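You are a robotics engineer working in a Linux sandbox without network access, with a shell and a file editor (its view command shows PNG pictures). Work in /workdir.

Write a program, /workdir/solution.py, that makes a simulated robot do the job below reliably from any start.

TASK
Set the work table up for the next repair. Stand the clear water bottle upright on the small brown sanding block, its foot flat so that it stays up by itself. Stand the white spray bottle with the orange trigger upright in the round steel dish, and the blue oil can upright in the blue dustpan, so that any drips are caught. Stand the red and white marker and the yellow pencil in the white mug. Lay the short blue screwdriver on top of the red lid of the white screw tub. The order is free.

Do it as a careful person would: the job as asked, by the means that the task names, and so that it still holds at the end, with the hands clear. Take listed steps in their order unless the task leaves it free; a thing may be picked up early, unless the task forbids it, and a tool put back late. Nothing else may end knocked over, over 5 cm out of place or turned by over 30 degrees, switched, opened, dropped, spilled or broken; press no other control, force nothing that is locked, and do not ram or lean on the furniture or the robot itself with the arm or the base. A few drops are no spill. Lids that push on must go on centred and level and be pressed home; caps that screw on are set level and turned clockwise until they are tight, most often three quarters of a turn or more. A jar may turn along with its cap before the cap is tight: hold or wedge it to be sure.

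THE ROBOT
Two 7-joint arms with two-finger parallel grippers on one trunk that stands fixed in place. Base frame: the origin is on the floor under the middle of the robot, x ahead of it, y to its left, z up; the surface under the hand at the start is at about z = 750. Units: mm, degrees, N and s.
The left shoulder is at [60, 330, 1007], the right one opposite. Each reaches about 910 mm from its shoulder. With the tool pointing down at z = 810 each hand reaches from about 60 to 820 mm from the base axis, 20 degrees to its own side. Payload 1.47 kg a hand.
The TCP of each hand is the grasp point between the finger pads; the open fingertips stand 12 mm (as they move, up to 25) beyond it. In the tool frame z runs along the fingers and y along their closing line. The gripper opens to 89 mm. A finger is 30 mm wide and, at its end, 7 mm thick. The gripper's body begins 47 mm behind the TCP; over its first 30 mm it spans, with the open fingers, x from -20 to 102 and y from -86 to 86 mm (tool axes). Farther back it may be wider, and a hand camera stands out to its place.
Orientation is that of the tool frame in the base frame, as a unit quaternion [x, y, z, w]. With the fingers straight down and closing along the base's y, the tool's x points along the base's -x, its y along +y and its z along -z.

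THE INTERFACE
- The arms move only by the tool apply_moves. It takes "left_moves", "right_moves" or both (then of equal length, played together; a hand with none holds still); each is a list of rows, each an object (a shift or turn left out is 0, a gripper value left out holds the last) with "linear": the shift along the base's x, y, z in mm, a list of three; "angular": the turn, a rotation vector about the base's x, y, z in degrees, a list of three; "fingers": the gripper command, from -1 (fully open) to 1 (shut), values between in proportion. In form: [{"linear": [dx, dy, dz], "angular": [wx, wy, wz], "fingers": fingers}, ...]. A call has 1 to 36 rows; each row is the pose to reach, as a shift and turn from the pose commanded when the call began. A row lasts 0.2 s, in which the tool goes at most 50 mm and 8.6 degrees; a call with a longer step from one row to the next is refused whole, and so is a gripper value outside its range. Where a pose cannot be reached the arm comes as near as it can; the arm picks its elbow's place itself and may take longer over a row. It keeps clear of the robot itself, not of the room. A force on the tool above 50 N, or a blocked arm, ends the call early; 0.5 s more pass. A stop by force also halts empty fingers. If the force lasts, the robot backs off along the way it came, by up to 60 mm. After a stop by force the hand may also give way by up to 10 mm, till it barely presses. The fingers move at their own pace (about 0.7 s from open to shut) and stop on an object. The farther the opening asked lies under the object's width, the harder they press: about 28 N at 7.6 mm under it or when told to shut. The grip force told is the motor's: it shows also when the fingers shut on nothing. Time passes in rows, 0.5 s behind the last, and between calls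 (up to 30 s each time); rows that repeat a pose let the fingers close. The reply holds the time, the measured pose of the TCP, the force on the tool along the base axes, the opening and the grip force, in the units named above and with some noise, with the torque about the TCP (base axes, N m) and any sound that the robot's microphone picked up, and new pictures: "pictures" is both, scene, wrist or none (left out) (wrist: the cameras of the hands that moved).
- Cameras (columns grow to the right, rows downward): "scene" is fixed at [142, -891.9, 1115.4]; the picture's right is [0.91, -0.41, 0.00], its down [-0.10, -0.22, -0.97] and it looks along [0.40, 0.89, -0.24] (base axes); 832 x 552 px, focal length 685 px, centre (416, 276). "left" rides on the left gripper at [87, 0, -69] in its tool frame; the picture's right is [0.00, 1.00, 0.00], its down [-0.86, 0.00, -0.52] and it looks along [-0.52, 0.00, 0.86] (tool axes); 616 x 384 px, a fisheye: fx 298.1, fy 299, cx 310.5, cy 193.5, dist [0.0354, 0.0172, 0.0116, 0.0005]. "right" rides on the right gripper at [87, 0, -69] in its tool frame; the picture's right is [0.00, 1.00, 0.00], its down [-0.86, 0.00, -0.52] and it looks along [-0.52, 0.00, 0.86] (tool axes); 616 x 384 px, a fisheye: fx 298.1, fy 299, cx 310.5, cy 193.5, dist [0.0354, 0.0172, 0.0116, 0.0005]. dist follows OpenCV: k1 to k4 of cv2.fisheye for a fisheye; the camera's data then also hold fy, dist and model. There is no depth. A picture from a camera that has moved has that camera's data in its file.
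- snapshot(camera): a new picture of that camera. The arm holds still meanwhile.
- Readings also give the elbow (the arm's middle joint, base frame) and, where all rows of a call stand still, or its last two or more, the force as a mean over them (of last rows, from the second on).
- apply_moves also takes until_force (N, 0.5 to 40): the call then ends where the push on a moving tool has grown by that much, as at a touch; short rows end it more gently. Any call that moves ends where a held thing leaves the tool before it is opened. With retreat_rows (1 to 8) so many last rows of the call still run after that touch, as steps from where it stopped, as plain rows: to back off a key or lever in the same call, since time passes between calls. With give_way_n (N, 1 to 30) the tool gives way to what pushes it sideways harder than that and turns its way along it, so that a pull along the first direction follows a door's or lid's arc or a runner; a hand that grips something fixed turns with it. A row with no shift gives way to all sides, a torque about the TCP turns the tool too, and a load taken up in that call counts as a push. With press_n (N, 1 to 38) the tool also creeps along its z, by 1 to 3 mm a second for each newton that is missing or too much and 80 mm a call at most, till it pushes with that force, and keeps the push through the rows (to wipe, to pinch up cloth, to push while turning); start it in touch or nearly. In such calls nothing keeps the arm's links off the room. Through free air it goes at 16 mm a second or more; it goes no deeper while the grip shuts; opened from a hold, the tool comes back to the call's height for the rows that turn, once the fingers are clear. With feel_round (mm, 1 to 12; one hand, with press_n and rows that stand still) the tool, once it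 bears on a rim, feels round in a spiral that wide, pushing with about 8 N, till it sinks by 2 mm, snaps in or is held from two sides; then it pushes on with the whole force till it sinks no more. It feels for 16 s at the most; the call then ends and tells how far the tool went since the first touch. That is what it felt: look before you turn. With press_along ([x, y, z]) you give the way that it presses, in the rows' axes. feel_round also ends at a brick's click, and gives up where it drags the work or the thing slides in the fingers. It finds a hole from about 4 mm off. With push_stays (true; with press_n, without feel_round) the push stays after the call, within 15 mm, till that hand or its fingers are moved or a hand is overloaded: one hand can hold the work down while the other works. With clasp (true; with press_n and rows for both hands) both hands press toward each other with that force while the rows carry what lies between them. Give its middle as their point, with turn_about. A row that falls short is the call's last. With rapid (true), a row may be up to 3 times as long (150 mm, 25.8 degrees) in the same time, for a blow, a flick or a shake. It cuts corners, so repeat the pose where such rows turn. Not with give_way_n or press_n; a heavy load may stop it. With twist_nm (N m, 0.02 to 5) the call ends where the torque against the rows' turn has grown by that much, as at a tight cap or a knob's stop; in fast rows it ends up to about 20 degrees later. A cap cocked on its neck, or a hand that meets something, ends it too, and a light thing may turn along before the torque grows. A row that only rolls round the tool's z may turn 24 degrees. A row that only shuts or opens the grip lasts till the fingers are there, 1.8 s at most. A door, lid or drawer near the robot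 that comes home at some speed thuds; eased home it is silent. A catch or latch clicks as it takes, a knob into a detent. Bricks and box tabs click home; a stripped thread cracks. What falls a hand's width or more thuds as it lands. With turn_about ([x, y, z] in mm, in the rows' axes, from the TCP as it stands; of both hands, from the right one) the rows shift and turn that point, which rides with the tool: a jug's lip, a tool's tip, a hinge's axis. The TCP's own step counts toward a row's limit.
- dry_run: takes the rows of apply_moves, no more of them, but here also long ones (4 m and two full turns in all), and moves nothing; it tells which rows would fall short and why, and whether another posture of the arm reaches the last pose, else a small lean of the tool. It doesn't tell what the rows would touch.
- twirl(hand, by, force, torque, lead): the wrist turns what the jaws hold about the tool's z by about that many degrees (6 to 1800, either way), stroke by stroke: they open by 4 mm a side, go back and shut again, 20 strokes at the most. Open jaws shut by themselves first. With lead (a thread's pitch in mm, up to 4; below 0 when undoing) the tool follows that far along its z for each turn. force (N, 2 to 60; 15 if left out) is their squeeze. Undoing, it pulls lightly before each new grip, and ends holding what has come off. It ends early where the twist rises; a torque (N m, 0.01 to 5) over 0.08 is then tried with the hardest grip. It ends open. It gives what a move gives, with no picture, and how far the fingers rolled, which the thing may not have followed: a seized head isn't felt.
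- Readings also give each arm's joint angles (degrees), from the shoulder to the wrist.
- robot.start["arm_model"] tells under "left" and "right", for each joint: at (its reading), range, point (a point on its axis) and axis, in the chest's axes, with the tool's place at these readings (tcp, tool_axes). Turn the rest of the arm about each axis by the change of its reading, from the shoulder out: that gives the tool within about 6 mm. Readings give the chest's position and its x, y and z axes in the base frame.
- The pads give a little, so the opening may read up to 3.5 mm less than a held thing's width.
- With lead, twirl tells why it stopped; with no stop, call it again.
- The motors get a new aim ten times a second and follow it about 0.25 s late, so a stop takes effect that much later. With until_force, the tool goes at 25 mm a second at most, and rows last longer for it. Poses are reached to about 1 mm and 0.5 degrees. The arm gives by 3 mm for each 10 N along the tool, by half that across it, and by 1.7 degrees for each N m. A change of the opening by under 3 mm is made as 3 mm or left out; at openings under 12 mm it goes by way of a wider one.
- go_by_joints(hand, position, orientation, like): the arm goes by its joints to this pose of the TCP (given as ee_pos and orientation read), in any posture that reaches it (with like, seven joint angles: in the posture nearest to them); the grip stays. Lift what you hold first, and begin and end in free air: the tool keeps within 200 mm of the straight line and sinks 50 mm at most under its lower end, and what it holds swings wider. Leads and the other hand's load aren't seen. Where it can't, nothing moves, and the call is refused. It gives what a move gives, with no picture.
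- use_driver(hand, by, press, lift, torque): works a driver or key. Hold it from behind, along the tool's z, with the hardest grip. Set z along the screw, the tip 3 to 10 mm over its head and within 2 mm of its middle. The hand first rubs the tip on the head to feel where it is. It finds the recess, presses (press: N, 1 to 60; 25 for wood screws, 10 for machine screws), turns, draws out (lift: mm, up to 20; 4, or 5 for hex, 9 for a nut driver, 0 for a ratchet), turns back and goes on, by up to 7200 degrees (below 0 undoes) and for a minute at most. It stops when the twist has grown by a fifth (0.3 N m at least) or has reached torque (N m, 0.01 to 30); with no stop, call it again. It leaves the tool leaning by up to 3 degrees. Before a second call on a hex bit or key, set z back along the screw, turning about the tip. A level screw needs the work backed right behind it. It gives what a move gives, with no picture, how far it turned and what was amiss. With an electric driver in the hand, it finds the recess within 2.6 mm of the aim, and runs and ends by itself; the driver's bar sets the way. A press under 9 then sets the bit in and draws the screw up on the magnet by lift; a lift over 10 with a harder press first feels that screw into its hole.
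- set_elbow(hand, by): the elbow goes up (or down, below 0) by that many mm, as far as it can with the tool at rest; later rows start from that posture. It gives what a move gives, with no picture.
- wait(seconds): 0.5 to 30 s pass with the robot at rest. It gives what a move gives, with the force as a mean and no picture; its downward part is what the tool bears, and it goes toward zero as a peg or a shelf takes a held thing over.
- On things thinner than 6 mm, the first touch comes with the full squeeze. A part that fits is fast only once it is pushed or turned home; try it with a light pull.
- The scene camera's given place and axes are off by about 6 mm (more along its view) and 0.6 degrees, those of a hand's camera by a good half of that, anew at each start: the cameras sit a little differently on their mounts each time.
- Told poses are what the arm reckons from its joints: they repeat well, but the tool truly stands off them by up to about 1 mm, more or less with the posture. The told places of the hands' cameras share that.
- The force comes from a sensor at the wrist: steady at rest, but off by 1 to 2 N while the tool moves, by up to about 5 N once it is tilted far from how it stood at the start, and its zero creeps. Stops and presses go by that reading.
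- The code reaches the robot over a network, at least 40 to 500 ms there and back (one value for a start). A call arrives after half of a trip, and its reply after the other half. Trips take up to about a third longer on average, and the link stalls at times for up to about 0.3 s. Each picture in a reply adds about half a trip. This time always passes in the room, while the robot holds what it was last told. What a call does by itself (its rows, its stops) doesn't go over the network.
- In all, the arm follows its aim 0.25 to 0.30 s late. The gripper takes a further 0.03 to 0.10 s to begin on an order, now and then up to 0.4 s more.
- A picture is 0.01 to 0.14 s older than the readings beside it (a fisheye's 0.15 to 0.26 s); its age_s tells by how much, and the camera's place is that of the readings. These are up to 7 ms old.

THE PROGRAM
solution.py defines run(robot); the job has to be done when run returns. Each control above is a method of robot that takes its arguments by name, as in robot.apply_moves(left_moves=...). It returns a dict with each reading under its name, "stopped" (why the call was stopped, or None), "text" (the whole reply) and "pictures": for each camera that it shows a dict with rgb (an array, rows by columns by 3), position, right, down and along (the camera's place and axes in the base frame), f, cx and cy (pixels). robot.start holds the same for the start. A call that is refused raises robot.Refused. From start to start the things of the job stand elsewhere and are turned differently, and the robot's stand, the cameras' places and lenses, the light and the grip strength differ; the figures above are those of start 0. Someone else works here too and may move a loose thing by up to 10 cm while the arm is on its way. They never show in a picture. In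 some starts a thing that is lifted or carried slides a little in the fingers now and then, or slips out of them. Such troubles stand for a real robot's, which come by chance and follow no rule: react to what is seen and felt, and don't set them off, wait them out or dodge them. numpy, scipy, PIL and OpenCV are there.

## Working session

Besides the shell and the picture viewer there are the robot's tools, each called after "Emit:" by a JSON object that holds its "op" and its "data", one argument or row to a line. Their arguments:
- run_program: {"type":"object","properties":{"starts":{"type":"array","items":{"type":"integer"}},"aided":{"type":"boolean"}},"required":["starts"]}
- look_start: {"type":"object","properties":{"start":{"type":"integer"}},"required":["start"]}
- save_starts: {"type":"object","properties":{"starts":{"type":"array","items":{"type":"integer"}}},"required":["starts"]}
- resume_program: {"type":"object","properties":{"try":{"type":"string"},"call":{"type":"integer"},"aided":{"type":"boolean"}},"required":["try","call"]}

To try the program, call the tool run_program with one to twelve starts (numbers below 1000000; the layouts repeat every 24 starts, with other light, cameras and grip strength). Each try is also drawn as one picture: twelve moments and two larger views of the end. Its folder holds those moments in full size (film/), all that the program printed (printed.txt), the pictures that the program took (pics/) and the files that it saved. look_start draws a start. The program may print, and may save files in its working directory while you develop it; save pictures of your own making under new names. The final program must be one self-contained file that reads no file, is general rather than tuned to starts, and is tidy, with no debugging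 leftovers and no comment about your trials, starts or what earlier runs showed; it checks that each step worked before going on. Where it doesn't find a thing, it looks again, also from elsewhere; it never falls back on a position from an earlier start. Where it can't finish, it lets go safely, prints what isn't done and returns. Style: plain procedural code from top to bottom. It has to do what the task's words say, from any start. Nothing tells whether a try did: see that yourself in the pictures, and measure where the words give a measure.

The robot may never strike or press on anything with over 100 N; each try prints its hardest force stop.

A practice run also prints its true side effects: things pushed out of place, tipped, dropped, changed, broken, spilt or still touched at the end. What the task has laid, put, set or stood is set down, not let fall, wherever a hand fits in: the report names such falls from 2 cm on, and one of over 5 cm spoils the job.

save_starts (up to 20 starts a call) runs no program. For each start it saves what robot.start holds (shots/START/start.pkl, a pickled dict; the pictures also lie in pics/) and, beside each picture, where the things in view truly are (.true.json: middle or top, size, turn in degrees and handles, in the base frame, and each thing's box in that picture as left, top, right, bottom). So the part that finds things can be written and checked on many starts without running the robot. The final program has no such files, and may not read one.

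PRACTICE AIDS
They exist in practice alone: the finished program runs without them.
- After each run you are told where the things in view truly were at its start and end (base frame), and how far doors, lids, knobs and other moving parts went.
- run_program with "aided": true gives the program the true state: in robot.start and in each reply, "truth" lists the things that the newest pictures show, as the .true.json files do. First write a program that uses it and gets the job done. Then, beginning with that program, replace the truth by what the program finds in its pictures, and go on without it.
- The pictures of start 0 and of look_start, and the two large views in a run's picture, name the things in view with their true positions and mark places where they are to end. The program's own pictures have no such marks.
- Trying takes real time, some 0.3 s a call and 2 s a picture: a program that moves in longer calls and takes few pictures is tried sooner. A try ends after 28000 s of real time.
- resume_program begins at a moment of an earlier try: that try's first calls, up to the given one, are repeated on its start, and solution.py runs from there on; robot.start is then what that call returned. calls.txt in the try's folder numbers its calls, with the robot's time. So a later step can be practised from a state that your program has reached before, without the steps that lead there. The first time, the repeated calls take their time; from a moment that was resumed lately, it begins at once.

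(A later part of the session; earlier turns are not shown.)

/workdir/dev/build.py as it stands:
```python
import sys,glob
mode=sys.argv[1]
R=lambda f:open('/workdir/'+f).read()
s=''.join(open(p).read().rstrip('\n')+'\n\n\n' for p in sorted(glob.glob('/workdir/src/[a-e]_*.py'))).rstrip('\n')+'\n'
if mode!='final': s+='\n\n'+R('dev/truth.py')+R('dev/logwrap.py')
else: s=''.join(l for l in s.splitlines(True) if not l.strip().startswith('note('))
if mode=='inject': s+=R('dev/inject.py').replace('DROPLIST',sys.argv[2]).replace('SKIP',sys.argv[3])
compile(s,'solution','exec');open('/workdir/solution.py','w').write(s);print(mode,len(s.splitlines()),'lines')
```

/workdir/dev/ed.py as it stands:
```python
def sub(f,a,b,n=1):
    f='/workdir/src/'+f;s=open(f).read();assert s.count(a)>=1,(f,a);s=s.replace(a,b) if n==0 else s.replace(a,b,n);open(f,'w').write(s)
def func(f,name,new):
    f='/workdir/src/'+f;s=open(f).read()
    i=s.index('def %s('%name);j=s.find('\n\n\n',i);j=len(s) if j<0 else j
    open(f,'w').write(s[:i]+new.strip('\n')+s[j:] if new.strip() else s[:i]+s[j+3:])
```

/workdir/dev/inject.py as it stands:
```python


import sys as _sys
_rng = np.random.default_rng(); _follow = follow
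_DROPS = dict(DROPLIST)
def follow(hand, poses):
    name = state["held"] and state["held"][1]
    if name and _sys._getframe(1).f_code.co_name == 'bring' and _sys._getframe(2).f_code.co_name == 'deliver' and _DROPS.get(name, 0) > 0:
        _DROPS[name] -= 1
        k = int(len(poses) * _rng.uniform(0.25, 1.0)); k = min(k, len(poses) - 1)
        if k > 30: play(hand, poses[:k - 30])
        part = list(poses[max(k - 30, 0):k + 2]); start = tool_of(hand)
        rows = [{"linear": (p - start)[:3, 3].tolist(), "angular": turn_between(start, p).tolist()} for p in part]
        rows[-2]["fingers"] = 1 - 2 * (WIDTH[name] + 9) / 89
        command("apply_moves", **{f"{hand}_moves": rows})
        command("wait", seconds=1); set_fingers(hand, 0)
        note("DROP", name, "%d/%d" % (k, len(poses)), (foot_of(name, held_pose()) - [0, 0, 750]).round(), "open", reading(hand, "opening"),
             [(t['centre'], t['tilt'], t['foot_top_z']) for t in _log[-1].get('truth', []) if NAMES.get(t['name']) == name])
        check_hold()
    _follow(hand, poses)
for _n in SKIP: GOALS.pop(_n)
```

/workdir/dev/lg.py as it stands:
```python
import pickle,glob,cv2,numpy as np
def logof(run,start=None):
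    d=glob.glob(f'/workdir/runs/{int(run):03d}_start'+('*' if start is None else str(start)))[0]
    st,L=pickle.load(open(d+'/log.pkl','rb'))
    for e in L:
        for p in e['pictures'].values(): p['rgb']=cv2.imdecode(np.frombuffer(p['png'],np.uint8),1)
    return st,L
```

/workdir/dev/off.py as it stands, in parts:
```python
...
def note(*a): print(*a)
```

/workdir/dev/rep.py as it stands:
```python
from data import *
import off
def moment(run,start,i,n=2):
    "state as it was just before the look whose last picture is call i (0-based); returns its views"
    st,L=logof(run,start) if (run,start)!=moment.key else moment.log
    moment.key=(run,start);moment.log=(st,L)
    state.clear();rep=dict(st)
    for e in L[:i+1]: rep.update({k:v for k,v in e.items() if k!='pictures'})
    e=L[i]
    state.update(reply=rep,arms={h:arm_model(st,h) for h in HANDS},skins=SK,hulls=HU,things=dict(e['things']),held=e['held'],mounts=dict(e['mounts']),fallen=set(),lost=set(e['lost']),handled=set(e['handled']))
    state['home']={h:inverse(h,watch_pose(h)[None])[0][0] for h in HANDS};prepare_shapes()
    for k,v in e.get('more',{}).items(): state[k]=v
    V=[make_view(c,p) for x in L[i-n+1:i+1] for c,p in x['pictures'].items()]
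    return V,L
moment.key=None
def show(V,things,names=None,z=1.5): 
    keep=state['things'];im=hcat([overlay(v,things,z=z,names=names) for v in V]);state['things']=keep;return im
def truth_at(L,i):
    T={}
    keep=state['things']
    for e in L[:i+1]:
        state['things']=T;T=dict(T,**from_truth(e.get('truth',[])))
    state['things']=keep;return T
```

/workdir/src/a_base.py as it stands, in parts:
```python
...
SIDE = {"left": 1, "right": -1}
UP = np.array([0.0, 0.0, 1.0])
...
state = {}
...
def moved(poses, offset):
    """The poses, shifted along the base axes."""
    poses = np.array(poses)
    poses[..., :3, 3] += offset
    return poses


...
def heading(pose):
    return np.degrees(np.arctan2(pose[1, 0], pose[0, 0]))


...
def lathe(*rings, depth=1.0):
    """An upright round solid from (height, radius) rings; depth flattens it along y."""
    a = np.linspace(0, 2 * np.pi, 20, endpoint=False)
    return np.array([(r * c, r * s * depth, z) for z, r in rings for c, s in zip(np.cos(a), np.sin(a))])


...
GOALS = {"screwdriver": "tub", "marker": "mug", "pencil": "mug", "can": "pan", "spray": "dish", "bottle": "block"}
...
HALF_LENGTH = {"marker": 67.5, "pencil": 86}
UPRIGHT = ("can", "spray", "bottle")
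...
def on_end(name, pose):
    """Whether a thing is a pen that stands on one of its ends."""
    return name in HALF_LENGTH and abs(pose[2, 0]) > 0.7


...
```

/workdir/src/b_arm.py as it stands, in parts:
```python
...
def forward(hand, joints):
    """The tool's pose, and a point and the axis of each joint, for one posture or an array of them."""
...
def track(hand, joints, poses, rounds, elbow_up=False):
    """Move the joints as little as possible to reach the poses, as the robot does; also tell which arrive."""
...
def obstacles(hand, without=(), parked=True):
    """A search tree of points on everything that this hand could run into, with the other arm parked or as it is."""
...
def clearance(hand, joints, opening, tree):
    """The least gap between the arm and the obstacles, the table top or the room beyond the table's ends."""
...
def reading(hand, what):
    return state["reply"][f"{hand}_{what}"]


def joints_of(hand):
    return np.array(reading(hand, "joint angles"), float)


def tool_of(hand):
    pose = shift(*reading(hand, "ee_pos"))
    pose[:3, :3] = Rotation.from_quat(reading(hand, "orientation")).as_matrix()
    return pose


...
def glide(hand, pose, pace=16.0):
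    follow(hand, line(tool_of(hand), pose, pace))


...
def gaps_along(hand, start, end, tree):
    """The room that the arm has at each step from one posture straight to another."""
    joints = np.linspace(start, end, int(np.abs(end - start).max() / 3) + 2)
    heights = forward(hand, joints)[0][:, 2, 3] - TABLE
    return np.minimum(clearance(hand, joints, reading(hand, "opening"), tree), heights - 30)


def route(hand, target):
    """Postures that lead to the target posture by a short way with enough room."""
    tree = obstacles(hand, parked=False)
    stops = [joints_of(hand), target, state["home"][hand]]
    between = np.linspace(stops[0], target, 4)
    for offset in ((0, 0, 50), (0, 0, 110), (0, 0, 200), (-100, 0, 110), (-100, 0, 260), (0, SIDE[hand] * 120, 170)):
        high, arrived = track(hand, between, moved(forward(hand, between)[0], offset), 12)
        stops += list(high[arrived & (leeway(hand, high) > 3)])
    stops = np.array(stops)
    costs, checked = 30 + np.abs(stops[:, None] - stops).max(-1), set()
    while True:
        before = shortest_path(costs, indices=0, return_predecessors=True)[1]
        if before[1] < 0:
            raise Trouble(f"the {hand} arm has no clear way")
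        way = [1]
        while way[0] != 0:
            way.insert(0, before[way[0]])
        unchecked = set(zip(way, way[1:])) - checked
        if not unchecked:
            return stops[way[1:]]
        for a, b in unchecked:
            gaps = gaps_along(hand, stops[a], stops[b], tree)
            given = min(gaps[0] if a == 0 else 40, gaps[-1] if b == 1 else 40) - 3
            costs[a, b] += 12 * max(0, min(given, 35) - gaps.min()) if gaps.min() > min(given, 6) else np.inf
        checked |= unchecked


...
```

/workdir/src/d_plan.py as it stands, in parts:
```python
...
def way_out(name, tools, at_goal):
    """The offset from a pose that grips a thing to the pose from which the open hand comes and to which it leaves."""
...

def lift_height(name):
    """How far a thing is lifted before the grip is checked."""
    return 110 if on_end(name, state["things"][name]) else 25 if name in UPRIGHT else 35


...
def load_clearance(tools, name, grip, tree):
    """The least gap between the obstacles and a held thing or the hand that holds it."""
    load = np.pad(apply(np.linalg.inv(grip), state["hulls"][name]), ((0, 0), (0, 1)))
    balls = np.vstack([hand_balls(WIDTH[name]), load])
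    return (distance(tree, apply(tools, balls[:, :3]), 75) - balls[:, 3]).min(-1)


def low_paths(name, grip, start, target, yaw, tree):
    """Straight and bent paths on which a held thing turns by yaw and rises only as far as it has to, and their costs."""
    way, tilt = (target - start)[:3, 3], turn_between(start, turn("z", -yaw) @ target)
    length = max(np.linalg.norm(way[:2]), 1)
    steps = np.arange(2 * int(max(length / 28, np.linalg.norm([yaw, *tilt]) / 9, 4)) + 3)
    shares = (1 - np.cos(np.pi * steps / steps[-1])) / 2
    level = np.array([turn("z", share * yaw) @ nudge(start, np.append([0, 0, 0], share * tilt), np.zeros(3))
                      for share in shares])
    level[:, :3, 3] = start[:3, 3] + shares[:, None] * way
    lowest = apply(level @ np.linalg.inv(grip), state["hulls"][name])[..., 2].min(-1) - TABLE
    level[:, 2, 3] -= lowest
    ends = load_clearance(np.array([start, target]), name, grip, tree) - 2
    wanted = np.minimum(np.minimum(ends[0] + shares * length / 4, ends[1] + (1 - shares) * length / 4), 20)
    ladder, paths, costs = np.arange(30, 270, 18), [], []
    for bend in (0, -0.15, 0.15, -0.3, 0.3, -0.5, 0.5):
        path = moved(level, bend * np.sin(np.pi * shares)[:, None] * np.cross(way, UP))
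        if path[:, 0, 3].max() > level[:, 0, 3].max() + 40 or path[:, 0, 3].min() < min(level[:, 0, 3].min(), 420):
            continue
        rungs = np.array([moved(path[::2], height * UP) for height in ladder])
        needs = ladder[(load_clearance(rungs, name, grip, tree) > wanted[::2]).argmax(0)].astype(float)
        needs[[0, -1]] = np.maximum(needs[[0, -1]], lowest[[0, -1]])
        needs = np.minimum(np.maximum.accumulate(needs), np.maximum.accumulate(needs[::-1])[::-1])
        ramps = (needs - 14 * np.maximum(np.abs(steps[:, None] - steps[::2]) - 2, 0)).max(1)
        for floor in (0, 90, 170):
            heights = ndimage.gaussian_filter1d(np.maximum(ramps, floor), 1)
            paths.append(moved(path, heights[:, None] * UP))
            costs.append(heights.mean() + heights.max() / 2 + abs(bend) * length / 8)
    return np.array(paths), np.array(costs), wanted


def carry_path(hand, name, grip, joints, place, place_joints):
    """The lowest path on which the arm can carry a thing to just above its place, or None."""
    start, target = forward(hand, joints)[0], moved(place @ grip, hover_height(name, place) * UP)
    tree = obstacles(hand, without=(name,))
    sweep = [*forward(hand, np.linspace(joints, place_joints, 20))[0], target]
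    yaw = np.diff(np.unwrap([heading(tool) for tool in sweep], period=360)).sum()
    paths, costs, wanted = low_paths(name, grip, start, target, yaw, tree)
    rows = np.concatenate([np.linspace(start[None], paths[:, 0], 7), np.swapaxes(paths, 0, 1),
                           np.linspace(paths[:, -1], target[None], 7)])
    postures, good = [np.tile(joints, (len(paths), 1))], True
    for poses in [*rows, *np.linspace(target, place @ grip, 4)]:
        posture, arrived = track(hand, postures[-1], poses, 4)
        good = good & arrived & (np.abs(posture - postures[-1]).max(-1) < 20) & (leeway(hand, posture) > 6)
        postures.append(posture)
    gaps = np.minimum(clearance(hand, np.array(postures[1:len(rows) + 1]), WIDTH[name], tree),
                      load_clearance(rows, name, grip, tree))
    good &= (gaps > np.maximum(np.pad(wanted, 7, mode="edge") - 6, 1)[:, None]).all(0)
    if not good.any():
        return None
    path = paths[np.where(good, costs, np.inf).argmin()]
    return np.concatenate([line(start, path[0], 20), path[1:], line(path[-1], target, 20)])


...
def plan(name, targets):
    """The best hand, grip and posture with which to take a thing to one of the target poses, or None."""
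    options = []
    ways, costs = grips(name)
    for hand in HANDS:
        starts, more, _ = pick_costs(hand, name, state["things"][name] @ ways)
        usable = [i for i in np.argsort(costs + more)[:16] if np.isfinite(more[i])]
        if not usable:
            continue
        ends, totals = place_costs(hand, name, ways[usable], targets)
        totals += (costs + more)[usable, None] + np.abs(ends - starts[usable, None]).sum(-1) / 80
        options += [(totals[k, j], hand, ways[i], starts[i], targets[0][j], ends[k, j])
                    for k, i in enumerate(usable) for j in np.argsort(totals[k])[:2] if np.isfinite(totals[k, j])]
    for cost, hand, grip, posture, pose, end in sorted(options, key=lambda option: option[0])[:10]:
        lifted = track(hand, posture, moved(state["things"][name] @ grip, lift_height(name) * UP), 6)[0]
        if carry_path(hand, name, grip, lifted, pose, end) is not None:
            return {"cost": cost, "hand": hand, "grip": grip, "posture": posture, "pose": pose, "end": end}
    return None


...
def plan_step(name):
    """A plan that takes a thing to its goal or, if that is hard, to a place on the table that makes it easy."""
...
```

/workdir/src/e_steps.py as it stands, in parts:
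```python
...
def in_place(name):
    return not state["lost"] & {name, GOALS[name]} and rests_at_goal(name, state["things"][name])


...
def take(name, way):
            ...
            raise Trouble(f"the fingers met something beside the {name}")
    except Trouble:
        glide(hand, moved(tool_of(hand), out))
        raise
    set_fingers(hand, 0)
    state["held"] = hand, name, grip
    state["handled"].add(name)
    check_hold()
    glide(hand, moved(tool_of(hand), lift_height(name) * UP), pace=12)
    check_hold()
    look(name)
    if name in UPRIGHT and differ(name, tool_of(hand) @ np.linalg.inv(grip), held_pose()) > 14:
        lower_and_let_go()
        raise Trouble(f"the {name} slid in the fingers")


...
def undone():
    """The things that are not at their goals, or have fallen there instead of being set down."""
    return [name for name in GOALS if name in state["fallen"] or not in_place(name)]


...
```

```bash
cd /workdir/dev; cat > /tmp/a.py <<'E'
import sys; sys.path.insert(0,'/workdir/dev')
from rep import *
import off
V,L=moment('012',16,255,1)
way=plan_step('pencil');print(way['hand'],way['cost'],way['posture'].round(), 'relay' in way)
hand=way['hand'];pl=state['things']['pencil'];grip=way['grip']
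out=way_out('pencil',pl@grip,False)
tg=track(hand,way['posture'],moved(pl@grip,out),8)[0]
print(tg.round(),joints_of(hand).round(),reading(hand,'opening'))
tree=obstacles(hand,parked=False)
print(clearance(hand,tg,40,tree),gaps_along(hand,joints_of(hand),tg,tree).round())
print((pl@grip).round(2))
for n,p in state['things'].items(): print(n,p[:3,3].round(),round(heading(p)))
E
OMP_NUM_THREADS=1 python /tmp/a.py; for s in 0 3 5 12 13; do echo == $s; grep -v "~\|update" ../runs/012_start$s/printed.txt | cut -c1-130; done
```

```text
left 21.998156697254945 [   9.   30.    0.  117.   71.   46. -133.] True
[   9.   19.   -3.  119.   64.   52. -124.] [-21. -49.   0. 133.  24.  73. -19.] 44.9
15.358814224949008 [60. 60. 60. 60. 60. 60. 60. 60. 60. 60. 60. 60. 60. 60. 60. 60. 60. 60. 60. 60. 60. 60. 60. 60. 60. 60. 52. 39. 26. 13.  1.  3.  7. 11. 17. 15. 15.]
[[  0.1  -1.    0.1 568.1]
 [ -0.7  -0.1  -0.7 129.9]
 [  0.7   0.   -0.7 778.9]
 [  0.    0.    0.    1. ]]
tub [759.  -9. 750.] 2
pan [ 659. -269.  750.] -90
block [ 359. -270.  750.] 90
can [710. 165. 750.] 1
bottle [ 399. -410.  750.] 0
marker [438. -80. 751.] -150
pencil [576.  61. 750.] -84
spray [388. 575. 750.] -55
mug [639.   4. 750.] -111
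dish [417. 279. 750.] 3
screwdriver [478.  99. 750.] -1
fan [604. 353. 750.] 6
== 0
[30 45s] survey ([], '')
[30 45s] relay marker right 19
[52 112s] plan marker right 9
[70 159s] DROP marker 15/52 [520.  51.  54.] open 0.0 [([456.0, 26.0, 760.0], 36, [746.0, 773.0])]
Trouble: the marker is not in the right hand (opening 0.0 mm).
[74 164s] plan marker right 10
[90 206s] DROP marker 27/51 [500.  69.  69.] open 0.0 [([555.0, 52.0, 760.0], 108, [747.0, 773.0])]
Trouble: the marker is not in the right hand (opening 0.0 mm).
[94 210s] plan pencil right 5
[111 248s] DROP pencil 18/56 [565. -70.  37.] open 0.0 [([475.0, -90.0, 754.0], 0, [750.0, 758.0])]
Trouble: the pencil is not in the right hand (opening 0.0 mm).
[115 252s] plan pencil left 4
[134 294s] DROP pencil 22/44 [498. -90.  41.] open 0.0 [([469.0, -10.0, 754.0], 0, [750.0, 758.0])]
Trouble: the pencil is not in the left hand (opening 0.0 mm).
[138 299s] relay marker left 39
[160 361s] plan marker right 9
[181 416s] DROP marker 47/52 [607.  -3. 131.] open 0.0 [([597.0, 1.0, 824.0], 90, [757.0, 892.0])]
Trouble: the marker is not in the right hand (opening 0.0 mm).
[185 420s] plan pencil right 24
[204 467s] DROP pencil 53/54 [600.   7. 132.] open 0.0 [([618.0, -3.0, 827.0], 54, [756.0, 899.0])]
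Trouble: the pencil is not in the right hand (opening 0.0 mm).
[212 479s] no plan pencil
[212 479s] no plan marker
[237 522s] no plan pencil
[237 522s] no plan marker
[262 552s] no plan pencil
[262 552s] no plan marker
[287 586s] no plan pencil
Not done: the marker is not known to be at the mug.
Not done: the pencil is not known to be at the mug.
real 1222 s, cpu 272, in calls 707
== 3
[29 54s] survey ([], '')
[29 54s] plan marker left 17
[41 104s] STOPPED stopped in row 6 (left hand): the held thing left the tool; the commanded pose is now the measured one
Trouble: the left arm stopped: stopped in row 6 (left hand): the held thing left the tool; the commanded pose is now the measured 
[45 110s] plan marker left 16
[61 149s] DROP marker 13/26 [522. -61. 108.] open 0.0 [([520.0, -30.0, 759.0], 18, [748.0, 771.0])]
Trouble: the marker is not in the left hand (opening 0.0 mm).
[65 154s] plan pencil left 5
[82 197s] DROP pencil 19/26 [591.  51. 123.] open 0.0 [([583.0, 42.0, 827.0], 100, [755.0, 899.0])]
Trouble: the pencil is not in the left hand (opening 0.0 mm).
[90 209s] plan pencil left 4
[108 248s] DROP pencil 4/14 [620.  64. 120.] open 0.0 [([584.0, 42.0, 827.0], 96, [755.0, 899.0])]
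Trouble: the pencil is not in the left hand (opening 0.0 mm).
[117 263s] relay marker right 20
[139 334s] plan marker right 15
[155 378s] DROP marker 19/26 [590.  41. 138.] open 0.0 [([735.0, 162.0, 759.0], 144, [745.0, 773.0])]
Trouble: the marker is not in the right hand (opening 0.0 mm).
[188 433s] search marker 0.80
[188 433s] no plan marker
[188 433s] plan pencil right 5
Trouble: the pencil has been moved.
[194 463s] plan pencil left 5
[215 506s] DROP pencil 12/14 [614.  59. 132.] open 0.0 [([584.0, 40.0, 827.0], 99, [755.0, 900.0])]
Trouble: the pencil is not in the left hand (opening 0.0 mm).
[249 546s] no plan marker
[249 546s] plan pencil left 4
[272 592s] slide pencil 50 1.05 [-13. -10. -23.]
[306 640s] no plan marker
[331 672s] no plan marker
Not done: the marker is not known to be at the mug.
real 1316 s, cpu 312, in calls 777
== 5
[29 48s] survey ([], '')
[29 48s] plan marker right 10
[46 112s] DROP marker 14/26 [ 578. -117.  117.] open 0.0 [([498.0, -62.0, 758.0], 36, [745.0, 772.0])]
Trouble: the marker is not in the right hand (opening 0.0 mm).
[50 117s] plan marker right 8
[67 179s] DROP marker 12/26 [ 534. -156.   94.] open 0.0 [([500.0, -48.0, 758.0], 36, [745.0, 772.0])]
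Trouble: the marker is not in the right hand (opening 0.0 mm).
[71 184s] plan pencil left 6
[90 229s] DROP pencil 10/26 [536.  83.  64.] open 0.0 [([430.0, -2.0, 754.0], 0, [750.0, 758.0])]
Trouble: the pencil is not in the left hand (opening 0.0 mm).
[94 235s] plan pencil right 5
[113 280s] DROP pencil 26/54 [594. -83. 119.] open 0.0 [([451.0, -66.0, 763.0], 50, [748.0, 779.0])]
Trouble: the pencil is not in the right hand (opening 0.0 mm).
[117 285s] plan marker right 10
[134 340s] DROP marker 16/27 [567. -91. 120.] open 0.0 [([534.0, 21.0, 759.0], 18, [747.0, 770.0])]
Trouble: the marker is not in the right hand (opening 0.0 mm).
[138 345s] relay marker right 11
[160 425s] plan marker left 8
[188 491s] plan pencil left 12
[207 530s] DROP pencil 14/50 [ 495. -193.   89.] open 0.0 [([417.0, -138.0, 754.0], 144, [748.0, 759.0])]
Trouble: the pencil is not in the left hand (opening 0.0 mm).
[211 535s] plan pencil right 11
[233 587s] touch pencil True [ 0.6  0.  -4.3]
Done: all six things were seen in their places.
real 1180 s, cpu 269, in calls 663
== 12
[29 44s] survey ([], '')
[29 44s] relay marker right 13
[51 112s] plan marker left 8
[70 164s] DROP marker 28/46 [520. -51. 117.] open 0.0 [([504.0, 45.0, 760.0], 72, [747.0, 773.0])]
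Trouble: the marker is not in the left hand (opening 0.0 mm).
[74 168s] plan marker right 9
[95 230s] DROP marker 9/26 [507. -78.  56.] open 0.0 [([476.0, 2.0, 760.0], 72, [747.0, 773.0])]
Trouble: the marker is not in the right hand (opening 0.0 mm).
[99 235s] plan pencil left 5
[115 265s] slide pencil 19 0.86 [-2.  1. -9.]
[118 276s] DROP pencil 27/46 [469. -22.  77.] open 0.0 [([499.0, 68.0, 763.0], 42, [748.0, 778.0])]
Trouble: the pencil is not in the left hand (opening 0.0 mm).
[122 281s] plan pencil left 9
[139 317s] DROP pencil 16/30 [480.   2.  91.] open 0.0 [([474.0, 28.0, 769.0], 14, [749.0, 788.0])]
Trouble: the pencil is not in the left hand (opening 0.0 mm).
[143 321s] plan marker right 16
[162 376s] DROP marker 23/54 [561.  60. 125.] open 0.0 [([408.0, -9.0, 760.0], 36, [746.0, 773.0])]
Trouble: the marker is not in the right hand (opening 0.0 mm).
[166 381s] plan marker left 8
[195 445s] plan pencil right 11
[213 474s] slide pencil 18 0.86 [ -1.  -0. -10.]
[217 487s] DROP pencil 32/43 [572.  -8. 138.] open 0.0 [([568.0, -25.0, 843.0], 94, [757.0, 929.0])]
Trouble: the pencil is not in the right hand (opening 0.0 mm).
Trouble: the right arm fell short of its aim.
[247 522s] search pencil 1.16
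[247 522s] plan pencil right 6
Trouble: the pencil is not in the right hand (opening 0.0 mm).
[262 555s] plan pencil left 11
[284 598s] touch pencil True [ 0.2 -0.2  7.1]
Done: all six things were seen in their places.
real 1225 s, cpu 270, in calls 708
== 13
[30 52s] survey ([], '')
[30 52s] plan marker left 8
[47 114s] DROP marker 21/48 [ 497. -129.   39.] open 0.0 [([438.0, -73.0, 759.0], 0, [750.0, 768.0])]
Trouble: the marker is not in the left hand (opening 0.0 mm).
[51 119s] plan marker right 8
[70 172s] DROP marker 25/26 [506.   7. 132.] open 0.0 [([498.0, 16.0, 824.0], 90, [757.0, 892.0])]
Trouble: the marker is not in the right hand (opening 0.0 mm).
[74 176s] plan pencil left 19
[94 221s] DROP pencil 23/28 [519.   1. 137.] open 0.0 [([481.0, 3.0, 828.0], 122, [755.0, 901.0])]
Trouble: the pencil is not in the left hand (opening 0.0 mm).
[103 234s] plan pencil left 18
[121 272s] DROP pencil 7/14 [520.  -7. 127.] open 0.0 [([462.0, -46.0, 754.0], 72, [749.0, 759.0])]
Trouble: the pencil is not in the left hand (opening 0.0 mm).
[125 276s] plan marker right 8
[142 332s] slide marker 25 0.67 [ 2. -9. -6.]
Trouble: the right hand finds no way to set the marker down.
[146 347s] touch marker True [ 0.2 -0.5  4.4]
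[150 352s] plan marker right 8
[161 387s] STOPPED stopped in row 7 (right hand): the held thing left the tool; the commanded pose is now the measured one
Trouble: the right arm stopped: stopped in row 7 (right hand): the held thing left the tool; the commanded pose is now the measure
[165 394s] plan pencil right 5
[185 442s] DROP pencil 47/57 [487.  11. 120.] open 0.0 [([518.0, 9.0, 829.0], 56, [756.0, 902.0])]
Trouble: the pencil is not in the right hand (opening 0.0 mm).
[189 446s] no plan pencil
[189 446s] plan marker left 11
[210 493s] DROP marker 26/34 [494.   9. 121.] open 0.0 [([498.0, 23.0, 819.0], 101, [755.0, 884.0])]
Trouble: the marker is not in the left hand (opening 0.0 mm).
[214 497s] no plan marker
[239 537s] search pencil 1.48
[239 537s] no plan pencil
[239 537s] no plan marker
[264 580s] no plan pencil
[264 580s] no plan marker
[289 612s] no plan pencil
Not done: the marker is not known to be at the mug.
Not done: the pencil is not known to be at the mug.
real 1232 s, cpu 288, in calls 717
```

```bash
cd /workdir/dev; cat ed.py; cp -r ../src /tmp/src_v2; cat > /tmp/e.py <<'E'
import sys; sys.path.insert(0,'/workdir/dev')
from ed import *
func('d_plan.py','lift_height','''def lift_stops(hand, name, grip, tool):
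    """Where the hand goes to lift a thing a little; a pen that lies under or against something is drawn aside first."""
    if name not in HALF_LENGTH or on_end(name, state["things"][name]):
        return [moved(tool, (110 if name in HALF_LENGTH else 25 if name in UPRIGHT else 35) * UP)]
    tree = obstacles(hand, without=(name,))
    asides = np.vstack([0 * UP, lathe((4, 20), (4, 45), (4, 80))])
    drawn = moved([tool] * len(asides), asides)
    gaps = np.minimum(load_clearance(np.linspace(tool[None], drawn, 8), name, grip, tree), 8).mean(0)
    gaps += np.minimum(load_clearance(np.linspace(drawn, moved(drawn, 70 * UP), 8), name, grip, tree), 8).min(0)
    best = np.argmax(gaps - np.linalg.norm(asides, axis=1) / 20)
    return [drawn[best]] * (best > 0) + [moved(drawn[best], 35 * UP)]
''')
sub('d_plan.py','''        lifted = track(hand, posture, moved(state["things"][name] @ grip, lift_height(name) * UP), 6)[0]
''','''        lifted = track(hand, posture, lift_stops(hand, name, grip, state["things"][name] @ grip)[-1], 6)[0]
''')
sub('e_steps.py','''    glide(hand, moved(tool_of(hand), lift_height(name) * UP), pace=12)
''','''    for stop in lift_stops(hand, name, grip, tool_of(hand)):
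        note("aside", name, (stop - tool_of(hand))[:3, 3].round()) if abs((stop - tool_of(hand))[2, 3]) < 10 else 0
        glide(hand, stop, pace=12)
''')
sub('d_plan.py','''    wanted = np.minimum(np.minimum(ends[0] + shares * length / 4, ends[1] + (1 - shares) * length / 4), 20)
''','''    wanted = np.clip(np.minimum(ends[0] + shares * length / 4, ends[1] + (1 - shares) * length / 4), 10, 20)
''')
sub('d_plan.py','''    good &= (gaps > np.maximum(np.pad(wanted, 7, mode="edge") - 6, 1)[:, None]).all(0)
''','''    upright_legs = np.clip(gaps[[0, -1], 0] - 8, 1, 14)
    good &= (gaps > np.pad(wanted - 6, 7, constant_values=upright_legs)[:, None]).all(0)
''')
sub('e_steps.py','''    """The things that are not at their goals, or have fallen there instead of being set down."""
    return [name for name in GOALS if name in state["fallen"] or not in_place(name)]
''','''    """The things that are not at their goals, or have fallen there; a pen that has slipped into the mug may stay."""
    return [name for name in GOALS if name in state["fallen"] - set(HALF_LENGTH) or not in_place(name)]
''')
sub('b_arm.py','''    for offset in ((0, 0, 50), (0, 0, 110), (0, 0, 200), (-100, 0, 110), (-100, 0, 260), (0, SIDE[hand] * 120, 170)):
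        high, arrived = track(hand, between, moved(forward(hand, between)[0], offset), 12)
''','''    tools = forward(hand, between)[0]
    for offset in (50 * UP, 110 * UP, 200 * UP, (-100, 0, 110), (-100, 0, 260), (0, SIDE[hand] * 120, 170),
                   -90 * tools[:, :3, 2]):
        high, arrived = track(hand, between, moved(tools, offset), 12)
''')
E
python /tmp/e.py; grep -n "lift_height" -r ../src . --include=*.py; cat tplan.py; cat data.py off.py | head -70
```

```text
def sub(f,a,b,n=1):
    f='/workdir/src/'+f;s=open(f).read();assert s.count(a)>=1,(f,a);s=s.replace(a,b) if n==0 else s.replace(a,b,n);open(f,'w').write(s)
def func(f,name,new):
    f='/workdir/src/'+f;s=open(f).read()
    i=s.index('def %s('%name);j=s.find('\n\n\n',i);j=len(s) if j<0 else j
    open(f,'w').write(s[:i]+new.strip('\n')+s[j:] if new.strip() else s[:i]+s[j+3:])
from off import *
BOX={'dish':((360,480),(160,360)),'mug':((445,645),(-75,45)),'can':((540,715),(110,180)),'spray':((335,550),(385,575)),
 'screwdriver':((320,480),(-35,130)),'marker':((315,640),(-270,-10)),'pencil':((330,505),(-170,140))}
def free(n,P,gap):
    pts=apply(P,HU[n] if n in HU else SK[n]);T=state['things']
    o=np.vstack([apply(T[m],SK[m]) for m in T if m!=n])
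    return cKDTree(o[:,:2]).query(pts[:,:2])[0].min()>gap and pts[:,0].min()>T['block'][0,3]-85
def shuffle(rng):
    T=state['things'];o=np.round((T['tub'][:3,3]-[760,-10,750])/50)*50
    for n in BOX: del T[n]
    for n,(xs,ys) in BOX.items():
        for k in range(300):
            P=shift(rng.uniform(*xs)+o[0],rng.uniform(*ys)+o[1],750)@turn('z',rng.uniform(0,360))
            if free(n,P,14): break
        T[n]=P
def jiggle(rng,n):
    for k in range(50):
        a=rng.uniform(0,6.28);P=moved(state['things'][n],rng.uniform(40,100)*np.array([np.cos(a),np.sin(a),0]))
        if free(n,P,10) and P[1,3]>state['things']['bottle'][1,3]-60: state['things'][n]=P;return
def go(h,q):
    r=route(h,q);state['reply'][h+'_joint angles']=q;return len(r)
def layout(J,s):
    setup(s%24);prepare_shapes();state['fallen']=set();rng=np.random.default_rng(s+1000*J)
    if J==2: shuffle(rng)
    if J:
        for n in rng.choice([n for n in SHAPES if n!='fan'],3 if J==1 else 1,replace=False): jiggle(rng,n)
def job(J,s):
    layout(J,s);out=[];t=time.time()
    todo=list(GOALS);steps=0
    while todo and steps<14:
        for n in todo:
            p=plan_step(n)
            if p: break
            out.append(n[:3]+' defer')
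        else: out.append('STUCK');break
        steps+=1;h=p['hand'];tag=''
        try:
            o=other_hand(h);go(o,state['home'][o])
            T=state['things'][n]@p['grip'];op=pick_costs(h,n,T[None])[2][0];state['reply'][h+'_opening']=op
            k=go(h,track(h,p['posture'],moved(T,way_out(n,T,False)),8)[0])
            G=p['pose']@p['grip']
            q=track(h,p['posture'],moved(T,(25 if n in UPRIGHT else 35)*UP),8)[0]
            path=carry_path(h,n,p['grip'],q,p['pose'],p['end'])
            if path is None: tag='NOPATH';q=p['end']
            else:
                low=apply(path@np.linalg.inv(p['grip']),HU[n])[...,2].min(-1)-750;tag='h%d/%d'%(low.mean(),low.max())
                for P in path: q=track(h,q,P,3)[0]
            for P in (G,moved(G,way_out(n,G,True))): q=track(h,q,P,8)[0]
            state['reply'][h+'_joint angles']=q;state['reply'][h+'_opening']=open_for(n)
            if op<open_for(n): tag+='n'
            if abs(q[2])>30: tag+=' e%d'%q[2]
        except Trouble as e: tag='NOROUTE'
        out.append('%s %s%s%.0f %s'%(n[:3],'RELAY ' if 'relay' in p else '',h[0],p['cost'],tag))
        state['things'][n]=p['pose']
        if 'relay' not in p: todo.remove(n)
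    print(s,'|'.join(out),'(%.0fs)'%(time.time()-t),flush=True)
if __name__=='__main__':
    for s in map(int,sys.argv[2:]): job(int(sys.argv[1]),s)
from off import *
from cam import hcat,vcat,save
import os
RUNS=[(int(os.path.basename(d)[:3]),int(d.split('start')[1])) for d in sorted(glob.glob('/workdir/runs/*_start*')) if os.path.exists(d+'/log.pkl') and int(os.path.basename(d)[:3])>=5]
def shots(run,start):
    """yields dict(i,hand,picture,reply,true,held,prev) for each hand picture"""
    st,L=logof(run,start);state.clear()
    state.update(arms={h:arm_model(st,h) for h in HANDS},skins=SK,hulls=HU,mounts={h:np.eye(4) for h in HANDS},things={},held=None,lost=set(),handled=set(),fallen=set());prepare_shapes()
    state['home']={h:inverse(h,watch_pose(h)[None])[0][0] for h in HANDS}
    rep=dict(st);true=from_truth(st.get('truth',[]));out=[]
    for h in HANDS: out.append(dict(i=-1,hand=h,picture=st['pictures'][h],reply=dict(rep),true=dict(true),held=None,raw=st.get('truth')))
    for i,e in enumerate(L):
        rep.update({k:v for k,v in e.items() if k!='pictures'})
        state['things']=true
        true=dict(true,**from_truth(e.get('truth',[])))
        for c,p in e['pictures'].items():
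            if c in HANDS: out.append(dict(i=i,hand=c,picture=p,reply=dict(rep),true=dict(true),held=e['held'],raw=e.get('truth')))
    state['things']={}
    return out
def view_of(s):
    state['reply']=s['reply'];return make_view(s['hand'],s['picture'])

PAL=[(0,255,255),(255,255,255),(0,255,0),(255,0,255),(255,0,0),(0,0,255),(255,0,255),(255,128,0)]
def overlay(v,things,z=2,names=None):
    im=cv2.resize(v['rgb'],None,fx=z,fy=z,interpolation=cv2.INTER_CUBIC)
    for n,P in things.items():
        if names and n not in names: continue
        state['things']=things;p,m,c=outline(v,n,P)
        for (x,y),k in zip(project(v,p),c): cv2.circle(im,(int((x+.5)*z),int((y+.5)*z)),1,PAL[k%8],-1)
    return im
def true_mounts(S):
    "camera mounts from true poses"
    for h in HANDS:
        xs=[x for x in S if x['hand']==h and x['i']<17];V=[view_of(x) for x in xs]
        for reach in (8,8,5,3,2,2):
            A=[];b=[]
            for v,x in zip(V,xs):
                T=S[7]['true'];T={k:T[k] for k in T if k!='socket'}
                for n in ('tub','block','marker','pencil','mug','can','screwdriver','dish','bottle'):
                    state['things']=T;p,m,c=outline(v,n,T[n])
                    if len(p)<3: continue
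                    d,w,px=find_edges(v,p,m,c,reach);J=-np.hstack([m,np.radians(np.cross(p-v['pose'][:3,3],m))]);R=v['pose'][:3,:3]
                    J=np.hstack([J[:,:3]@R,J[:,3:]@R]);A.append(J*(w/px)[:,None]);b.append(d*w/px)
            t=np.linalg.lstsq(np.vstack(A),np.concatenate(b),rcond=None)[0]
            D=shift(*t[:3]);D[:3,:3]=Rotation.from_rotvec(t[3:],degrees=True).as_matrix()
            state['mounts'][h]=state['mounts'][h]@D
            for v in V: v['pose']=v['told']@state['mounts'][h]
    return {h:state['mounts'][h].copy() for h in HANDS}
def mounts_of(r,s,S):
    f=f'/tmp/mount_{r}_{s}.pkl'
    if not os.path.exists(f): pickle.dump(true_mounts(S),open(f,'wb'))
    state['mounts']=pickle.load(open(f,'rb'));return state['mounts']
def mstr(M): return str(M[:3,3].round(1))+str((Rotation.from_matrix(M[:3,:3]).as_rotvec(degrees=True)*10).round(1))
CP=np.array([(40,80,255),(255,0,0),(255,120,0),(150,90,40),(170,160,60),(255,255,0),(255,255,255),(0,0,0)],np.float32)
def classim(v,ks=range(7)):
    m=v['maps'][list(ks)];k=m.argmax(0);return (CP[list(ks)][k]*m.max(0)[...,None]).astype(np.uint8)

def err(n,P,T):
    d=(P-T)[:3,3];a=(heading(P)-heading(T)+180)%360-180
    if n in('pencil','block'): a=(a+90)%180-90
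    if n in ROUND: a=0
    if n=='socket': a=(a+45)%90-45
    return np.hypot(*d[:2]),a
import sys,json,pickle,time
sys.path.insert(0,'/workdir/dev')
import glob
src=''.join(open(f).read() for f in sorted(glob.glob('/workdir/src/[a-e]_*.py')))
exec(compile(src,'src','exec'));exec(open('/workdir/dev/truth.py').read())
np.set_printoptions(precision=1,suppress=True,linewidth=200)
def load(s): return pickle.load(open(f'/workdir/shots/{s}/start.pkl','rb'))
```

```bash
cd /workdir/dev; sed -i 's/q=track(h,p\[.posture.\],moved(T,(25 if n in UPRIGHT else 35)\*UP),8)\[0\]/LS=lift_stops(h,n,p["grip"],T);q=track(h,p["posture"],LS[-1],8)[0];out+=["ASIDE"]*(len(LS)>1)/' tplan.py; grep -n "LS=" tplan.py; export OMP_NUM_THREADS=1; (python tplan.py 0 $(seq 0 11) > /tmp/p0.txt 2>&1 &  python tplan.py 0 $(seq 12 23) > /tmp/p1.txt 2>&1; wait); cat /tmp/p0.txt /tmp/p1.txt
```

```text
42:            LS=lift_stops(h,n,p["grip"],T);q=track(h,p["posture"],LS[-1],8)[0];out+=["ASIDE"]*(len(LS)>1)
Traceback (most recent call last):
  File "/workdir/dev/tplan.py", line 58, in <module>
    for s in map(int,sys.argv[2:]): job(int(sys.argv[1]),s)
                                    ~~~^^^^^^^^^^^^^^^^^^^^
  File "/workdir/dev/tplan.py", line 32, in job
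    p=plan_step(n)
  File "src", line 1128, in plan_step
  File "src", line 1082, in plan
  File "src", line 951, in lift_stops
TypeError: can't multiply sequence by non-int of type 'numpy.bool'
Traceback (most recent call last):
  File "/workdir/dev/tplan.py", line 58, in <module>
    for s in map(int,sys.argv[2:]): job(int(sys.argv[1]),s)
                                    ~~~^^^^^^^^^^^^^^^^^^^^
  File "/workdir/dev/tplan.py", line 32, in job
    p=plan_step(n)
  File "src", line 1123, in plan_step
  File "src", line 1082, in plan
  File "src", line 951, in lift_stops
TypeError: can't multiply sequence by non-int of type 'numpy.bool'
```

```bash
cd /workdir/dev; python - <<'E'
from ed import *
sub('d_plan.py','''    return [drawn[best]] * (best > 0) + [moved(drawn[best], 35 * UP)]
''','''    return [drawn[best], moved(drawn[best], 35 * UP)] if best else [moved(tool, 35 * UP)]
''')
E
export OMP_NUM_THREADS=1; (python tplan.py 0 $(seq 0 11) > /tmp/p0.txt 2>&1 &  python tplan.py 0 $(seq 12 23) > /tmp/p1.txt 2>&1; wait); cat /tmp/p0.txt /tmp/p1.txt
```

```text
0 scr r4 h71/103|mar RELAY r16 h30/34|mar l8 h99/132|pen r20 h78/173|can RELAY l4 h29/30|can r1 h65/84|spr l1 h54/66|bot r1 h46/59 (20s)
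1 scr r5 h76/103|mar l7 h78/132 e-35|pen RELAY r15 h34/37|pen r19 h115/173|can r12 h46/84|spr l1 h59/66|bot r0 h46/59 (25s)
2 scr l13 h65/103|mar l10 h68/132|pen r21 h74/156|can r5 h42/48|spr l1 h52/66|bot r0 h46/59 (10s)
3 scr l6 h67/103|mar l17 h77/130n e-34|pen l18 h82/156 e-37|can r5 h78/119|spr l1 h51/65|bot r1 h46/59 (12s)
4 scr r10 h72/103|mar r8 h78/132|pen RELAY l14 h34/37|pen r15 h136/173|can l5 h77/120|spr l2 h48/66|bot r1 h46/59 (13s)
5 scr r5 h77/103|mar r9 h83/132|pen l16 h79/131|can RELAY l4 h29/30|can r1 h33/47|spr l0 h58/66|bot r1 h46/59 (10s)
6 scr l7 h74/103|mar r8 h107/132|pen r17 h74/155|can RELAY l7 h29/30 e34|can r3 h48/84 e-33|spr l1 h54/66|bot r1 h46/59 (12s)
7 scr r18 h90/119n|ASIDE|mar l18 h86/130|pen l19 h68/138|can r5 h47/83|spr l1 h54/66|bot r1 h46/59 (7s)
8 scr r5 h64/103|mar l16 h67/132n|pen r21 h83/174|can RELAY l4 h29/30|can r1 h55/84|spr l1 h53/66|bot r1 h46/59 (13s)
9 scr RELAY r3 h33/37|scr l5 h75/103|mar l8 h77/130|pen l22 h88/156|can r3 h76/119|spr l1 h54/66|bot r0 h46/59 (12s)
10 scr r5 h68/103|mar r9 h84/132|pen r22 h77/138|can r2 h33/47|spr l0 h58/65|bot r1 h46/59 (8s)
11 scr l5 h68/103|mar l9 h70/132|pen l20 h127/173|can l12 h42/48|spr l1 h54/66|bot r1 h46/59 (11s)
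12 scr l5 h63/103|ASIDE|mar r25 h100/132n e33|pen r18 h74/131|can r3 h89/173|spr l1 h54/66|bot r1 h46/59 (8s)
13 scr l4 h64/103|mar l8 h71/132|pen l20 h82/138|can RELAY l4 h29/30|can r3 h72/120|spr l1 h53/66|bot r1 h46/59 (10s)
14 scr r5 h69/103|mar l9 h109/130|pen l19 h72/138|can l14 h64/119|spr l2 h47/65|bot r1 h46/59 (10s)
15 scr r18 h74/103n|mar l9 h77/130|pen l21 h107/156 e-48|can r2 h77/119|spr l1 h51/66|bot r0 h46/59 (9s)
16 scr r4 h100/120|mar r9 h67/132|pen r15 h85/156|can RELAY l6 h29/30|can r1 h49/84|spr l1 h51/65|bot r1 h46/59 (16s)
17 scr r3 h71/103|mar l14 h64/132|pen l21 h88/156|can RELAY l4 h29/30|can r2 h73/102|spr l1 h57/66|bot r1 h46/59 (18s)
18 scr r10 h71/103|mar l8 h76/130 e-40|pen r18 h92/156|can RELAY l6 h29/30|can r2 h45/65|spr l1 h59/66|bot r1 h46/59 (11s)
19 scr r6 h66/103|mar l8 h70/132|pen l19 h74/156|can RELAY l6 h29/30|can r1 h30/33|spr l1 h49/66|bot r1 h46/59 (11s)
20 scr l6 h76/103|mar l11 h77/130|pen RELAY l19 h34/37|pen r17 h88/156|can l10 h102/191|spr l1 h58/66|bot r1 h46/59 (12s)
21 scr r5 h70/103|mar r10 h69/130|pen r20 h81/173|can r4 h34/47|spr l1 h57/66|bot r0 h46/59 (7s)
22 scr r5 h70/103|mar r9 h68/132|pen RELAY r17 h34/37|pen r16 h92/156|can l3 h62/119|spr l1 h55/66|bot r1 h46/59 (19s)
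23 scr r12 h72/103|mar RELAY l13 h77/119|mar r8 h75/130 e30|pen l21 h105/173|can r2 h51/84|spr l1 h52/66|bot r1 h46/59 (15s)
```

```bash
cd /workdir/dev; cat slips.py | head -40; for d in ../runs/00[7-9]_* ../runs/01[01]_*; do grep -H "left the tool\|~slid\|slid in\|is not in the" $d/printed.txt | sed 's/..\/runs\///; s/\/printed.txt//' | grep -v "^.*Trouble: the .* arm stopped" | cut -c1-170; done
```

```text
from data import *
for r,s in RUNS:
    if len(sys.argv)>1 and r<int(sys.argv[1]): continue
    st,L=pickle.load(open(glob.glob(f'/workdir/runs/{r:03d}_start{s}')[0]+'/log.pkl','rb'))
    for i,e in enumerate(L):
        if e.get('stopped') and 'left the tool' in e['stopped'] and e['held']:
            h,n,g=e['held'];j=i
            while L[j-1]['held']: j-=1
            def tr(k):
                for x in L[k:]:
                    t=[t for t in x.get('truth',[]) if NAMES.get(t['name'])==n]
                    if t: return t[0]['centre']
            def pos(k):
                while h+'_ee_pos' not in L[k]: k-=1
                return L[k][h+'_ee_pos'],'t=%.1f'%L[k]['clock']
            print(r,s,n,e['call'],'grip at',*pos(j-1),'| before',*pos(i-1),'| stop',*pos(i),'aim',np.round(e['args'].get('position',0)),'| lies',tr(i),tr(i+3))
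007_start10:[64 113s]   ~slid marker pen [37.  1. 51.] -> [47.  1. 39.] [649. -18. 822.] tilt 111 open 44.9
007_start10:[90 161s]   ~slid pencil [38. -1. 58.] -> [57.  8. 53.] [640.  17. 829.] tilt 118 open 35.2
007_start11:[57 74s] STOPPED stopped (left hand): the held thing left the tool; the commanded pose is now the measured one
007_start11:[57 74s]   ~slid marker pen [36.  0. 50.] -> [-695.   23.  682.] [187. -38.  52.] tilt 49 open 0.0
007_start11:[57 76s] TROUBLE the left arm stopped: stopped (left hand): the held thing left the tool; the commanded pose is now the measured one
007_start11:[88 122s]   ~slid pencil [38. -1. 60.] -> [58. -4. 53.] [598.  81. 828.] tilt 125 open 36.0
007_start12:[84 118s]   ~slid marker pen [37.  1. 50.] -> [34.  2. 54.] [542. -82. 965.] tilt 60 open 16.8
007_start12:[91 129s]   ~slid marker pen [34.  2. 54.] -> [47.  3. 43.] [566.   0. 820.] tilt 118 open 44.8
007_start12:[117 169s]   ~slid pencil [31.  0. 67.] -> [46.  6. 64.] [583.  23. 828.] tilt 126 open 35.6
007_start13:[65 92s]   ~slid marker pen [37. -0. 52.] -> [46.  1. 40.] [484.   5. 822.] tilt 114 open 45.0
007_start13:[90 125s]   ~slid pencil [38.  0. 59.] -> [50.  1. 57.] [488.   7. 839.] tilt 107 open 35.6
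007_start14:[66 109s]   ~slid marker pen [37.  0. 49.] -> [45. -0. 37.] [545.  50. 822.] tilt 112 open 45.1
007_start14:[91 147s]   ~slid pencil [39.  1. 58.] -> [54. -7. 53.] [552.  46. 837.] tilt 110 open 35.5
007_start14:[124 205s] STOPPED stopped in row 7 (left hand): the held thing left the tool; the commanded pose is now the measured one
007_start14:[124 205s]   ~slid oil can [-17.   0.  41.] -> [ 24.   1. 131.] [564. 184. 843.] tilt 0 open 0.0
007_start14:[124 208s] TROUBLE the left arm stopped: stopped in row 7 (left hand): the held thing left the tool; the commanded pose is now the measured one
007_start15:[34 48s]   ~slid stubby screwdriver [16.  0. 25.] -> [14. -1. 28.] [818.  41. 863.] tilt 2 open 30.4
007_start15:[66 93s]   ~slid marker pen [37.  0. 51.] -> [46.  1. 39.] [637.  41. 822.] tilt 113 open 45.2
007_start15:[94 137s]   ~slid pencil [30.  0. 66.] -> [ 46. -10.  61.] [638.  66. 828.] tilt 106 open 35.6
007_start15:[108 156s]   ~slid oil can [-15. -12.  40.] -> [-13. -12.  44.] [ 735. -222.  973.] tilt 1 open 39.3
007_start16:[64 85s]   ~slid marker pen [36.  0. 51.] -> [47. -1. 39.] [585.   9. 822.] tilt 112 open 44.9
007_start16:[80 108s] STOPPED stopped (right hand): the held thing left the tool; the commanded pose is now the measured one
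007_start16:[80 108s]   ~slid pencil [31.  0. 67.] -> [-27.  -5. 121.] [486. -36. 754.] tilt 0 open 0.0
007_start16:[80 111s] TROUBLE the right arm stopped: stopped (right hand): the held thing left the tool; the commanded pose is now the measured one
007_start16:[111 151s]   ~slid pencil [30. -0. 66.] -> [45. 11. 63.] [605. -18. 828.] tilt 118 open 35.6
007_start17:[64 115s]   ~slid marker pen [37. -0. 50.] -> [41.  2. 52.] [ 546.  120. 1115.] tilt 98 open 16.8
007_start17:[71 128s]   ~slid marker pen [41.  2. 52.] -> [50.  2. 39.] [537. -13. 822.] tilt 112 open 44.9
007_start17:[98 175s]   ~slid pencil [30. -0. 66.] -> [ 47. -10.  62.] [531.   6. 828.] tilt 119 open 35.6
007_start17:[137 268s]   ~slid oil can [-28.   0.  31.] -> [-27.  -0.  36.] [ 611. -230.  872.] tilt 0 open 39.6
007_start17:[159 306s]   ~slid degreaser spray [  1.   0. 145.] -> [  9.   6. 146.] [400. 279. 922.] tilt 5 open 24.4
007_start17:[166 321s]   ~slid degreaser spray [  9.   6. 146.] -> [ 17.  15. 148.] [391. 192. 885.] tilt 0 open 60.1
007_start18:[67 101s]   ~slid marker pen [37. -0. 50.] -> [46. -0. 39.] [637. -11. 822.] tilt 111 open 45.3
007_start18:[94 145s]   ~slid pencil [32.  0. 66.] -> [46. 13. 62.] [654. -19. 829.] tilt 76 open 35.1
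007_start18:[116 186s]   ~slid oil can [-30.  -0.  27.] -> [-30. -18.  23.] [540. 138. 846.] tilt 7 open 74.7
007_start19:[67 92s]   ~slid marker pen [37.  1. 50.] -> [46. -0. 37.] [586. -10. 822.] tilt 112 open 44.8
007_start19:[91 129s]   ~slid pencil [39. -1. 59.] -> [63.  7. 57.] [582.  -5. 828.] tilt 115 open 36.0
007_start8:[66 86s]   ~slid marker pen [37. -0. 50.] -> [45.  1. 37.] [627.  68. 822.] tilt 112 open 44.7
007_start8:[105 137s]   ~slid pencil [32.  1. 68.] -> [47. 11. 63.] [653.  60. 829.] tilt 123 open 35.1
007_start9:[64 86s]   ~slid marker pen [37.  1. 50.] -> [47.  0. 38.] [640.  36. 822.] tilt 111 open 45.2
007_start9:[89 124s]   ~slid pencil [39. -0. 58.] -> [59.  2. 53.] [643.  67. 827.] tilt 126 open 35.7
007_start9:[106 150s]   ~slid oil can [ 8.  0. 47.] -> [ 4.  1. 52.] [ 720. -229.  971.] tilt 1 open 39.5
007_start9:[130 190s]   ~slid degreaser spray [  4.  -3. 148.] -> [ 13.   5. 147.] [430. 335. 919.] tilt 4 open 23.9
007_start9:[137 203s]   ~slid degreaser spray [ 13.   5. 147.] -> [ 23.   9. 150.] [390. 256. 885.] tilt 0 open 59.7
008_start26:[69 155s]   ~slid stubby screwdriver [16.  0. 27.] -> [13.  0. 34.] [818.  40. 857.] tilt 8 open 30.4
008_start26:[167 357s] STOPPED stopped in row 32 (right hand): the held thing left the tool; the commanded pose is now the measured one
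008_start26:[167 357s]   ~slid oil can [ 10. -12.  41.] -> [-21. -10.  94.] [ 680. -186.  847.] tilt 0 open 0.0
009_start101:[99 193s] STOPPED stopped in row 9 (right hand): the held thing left the tool; the commanded pose is now the measured one
009_start111:[75 138s] STOPPED stopped (left hand): the held thing left the tool; the commanded pose is now the measured one
009_start111:[75 138s]   ~slid marker pen [35. -1. 51.] -> [-32.   7. 140.] [425. -53. 759.] tilt 144 open 0.0
009_start111:[213 418s]   ~slid degreaser spray [  0.   1. 120.] -> [  2.   0. 129.] [453. 211. 940.] tilt 1 open 24.0
010_start115:[183 399s] STOPPED stopped in row 12 (right hand): the held thing left the tool; the commanded pose is now the measured one
010_start115:[183 399s]   ~slid oil can [-27.  -0.  34.] -> [-77. -22.  75.] [462. -37. 843.] tilt 2 open 0.0
010_start118:[70 134s] STOPPED stopped in row 6 (right hand): the held thing left the tool; the commanded pose is now the measured one
010_start118:[118 222s] STOPPED stopped in row 13 (left hand): the held thing left the tool; the commanded pose is now the measured one
010_start118:[118 222s]   ~slid pencil [43.  1. 62.] -> [ 20.  -8. 143.] [452.  74. 754.] tilt 18 open 0.0
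010_start118:Trouble: the spray slid in the fingers.
011_start120:[93 196s] STOPPED stopped in row 7 (left hand): the held thing left the tool; the commanded pose is now the measured one
011_start126:Trouble: the spray slid in the fingers.
011_start126:Trouble: the spray slid in the fingers.
011_start128:Trouble: the spray slid in the fingers.
```

```bash
cd /workdir/dev; python build.py inject "marker=2,pencil=2" "('screwdriver','spray','bottle')"
```

```text
inject 1487 lines
```

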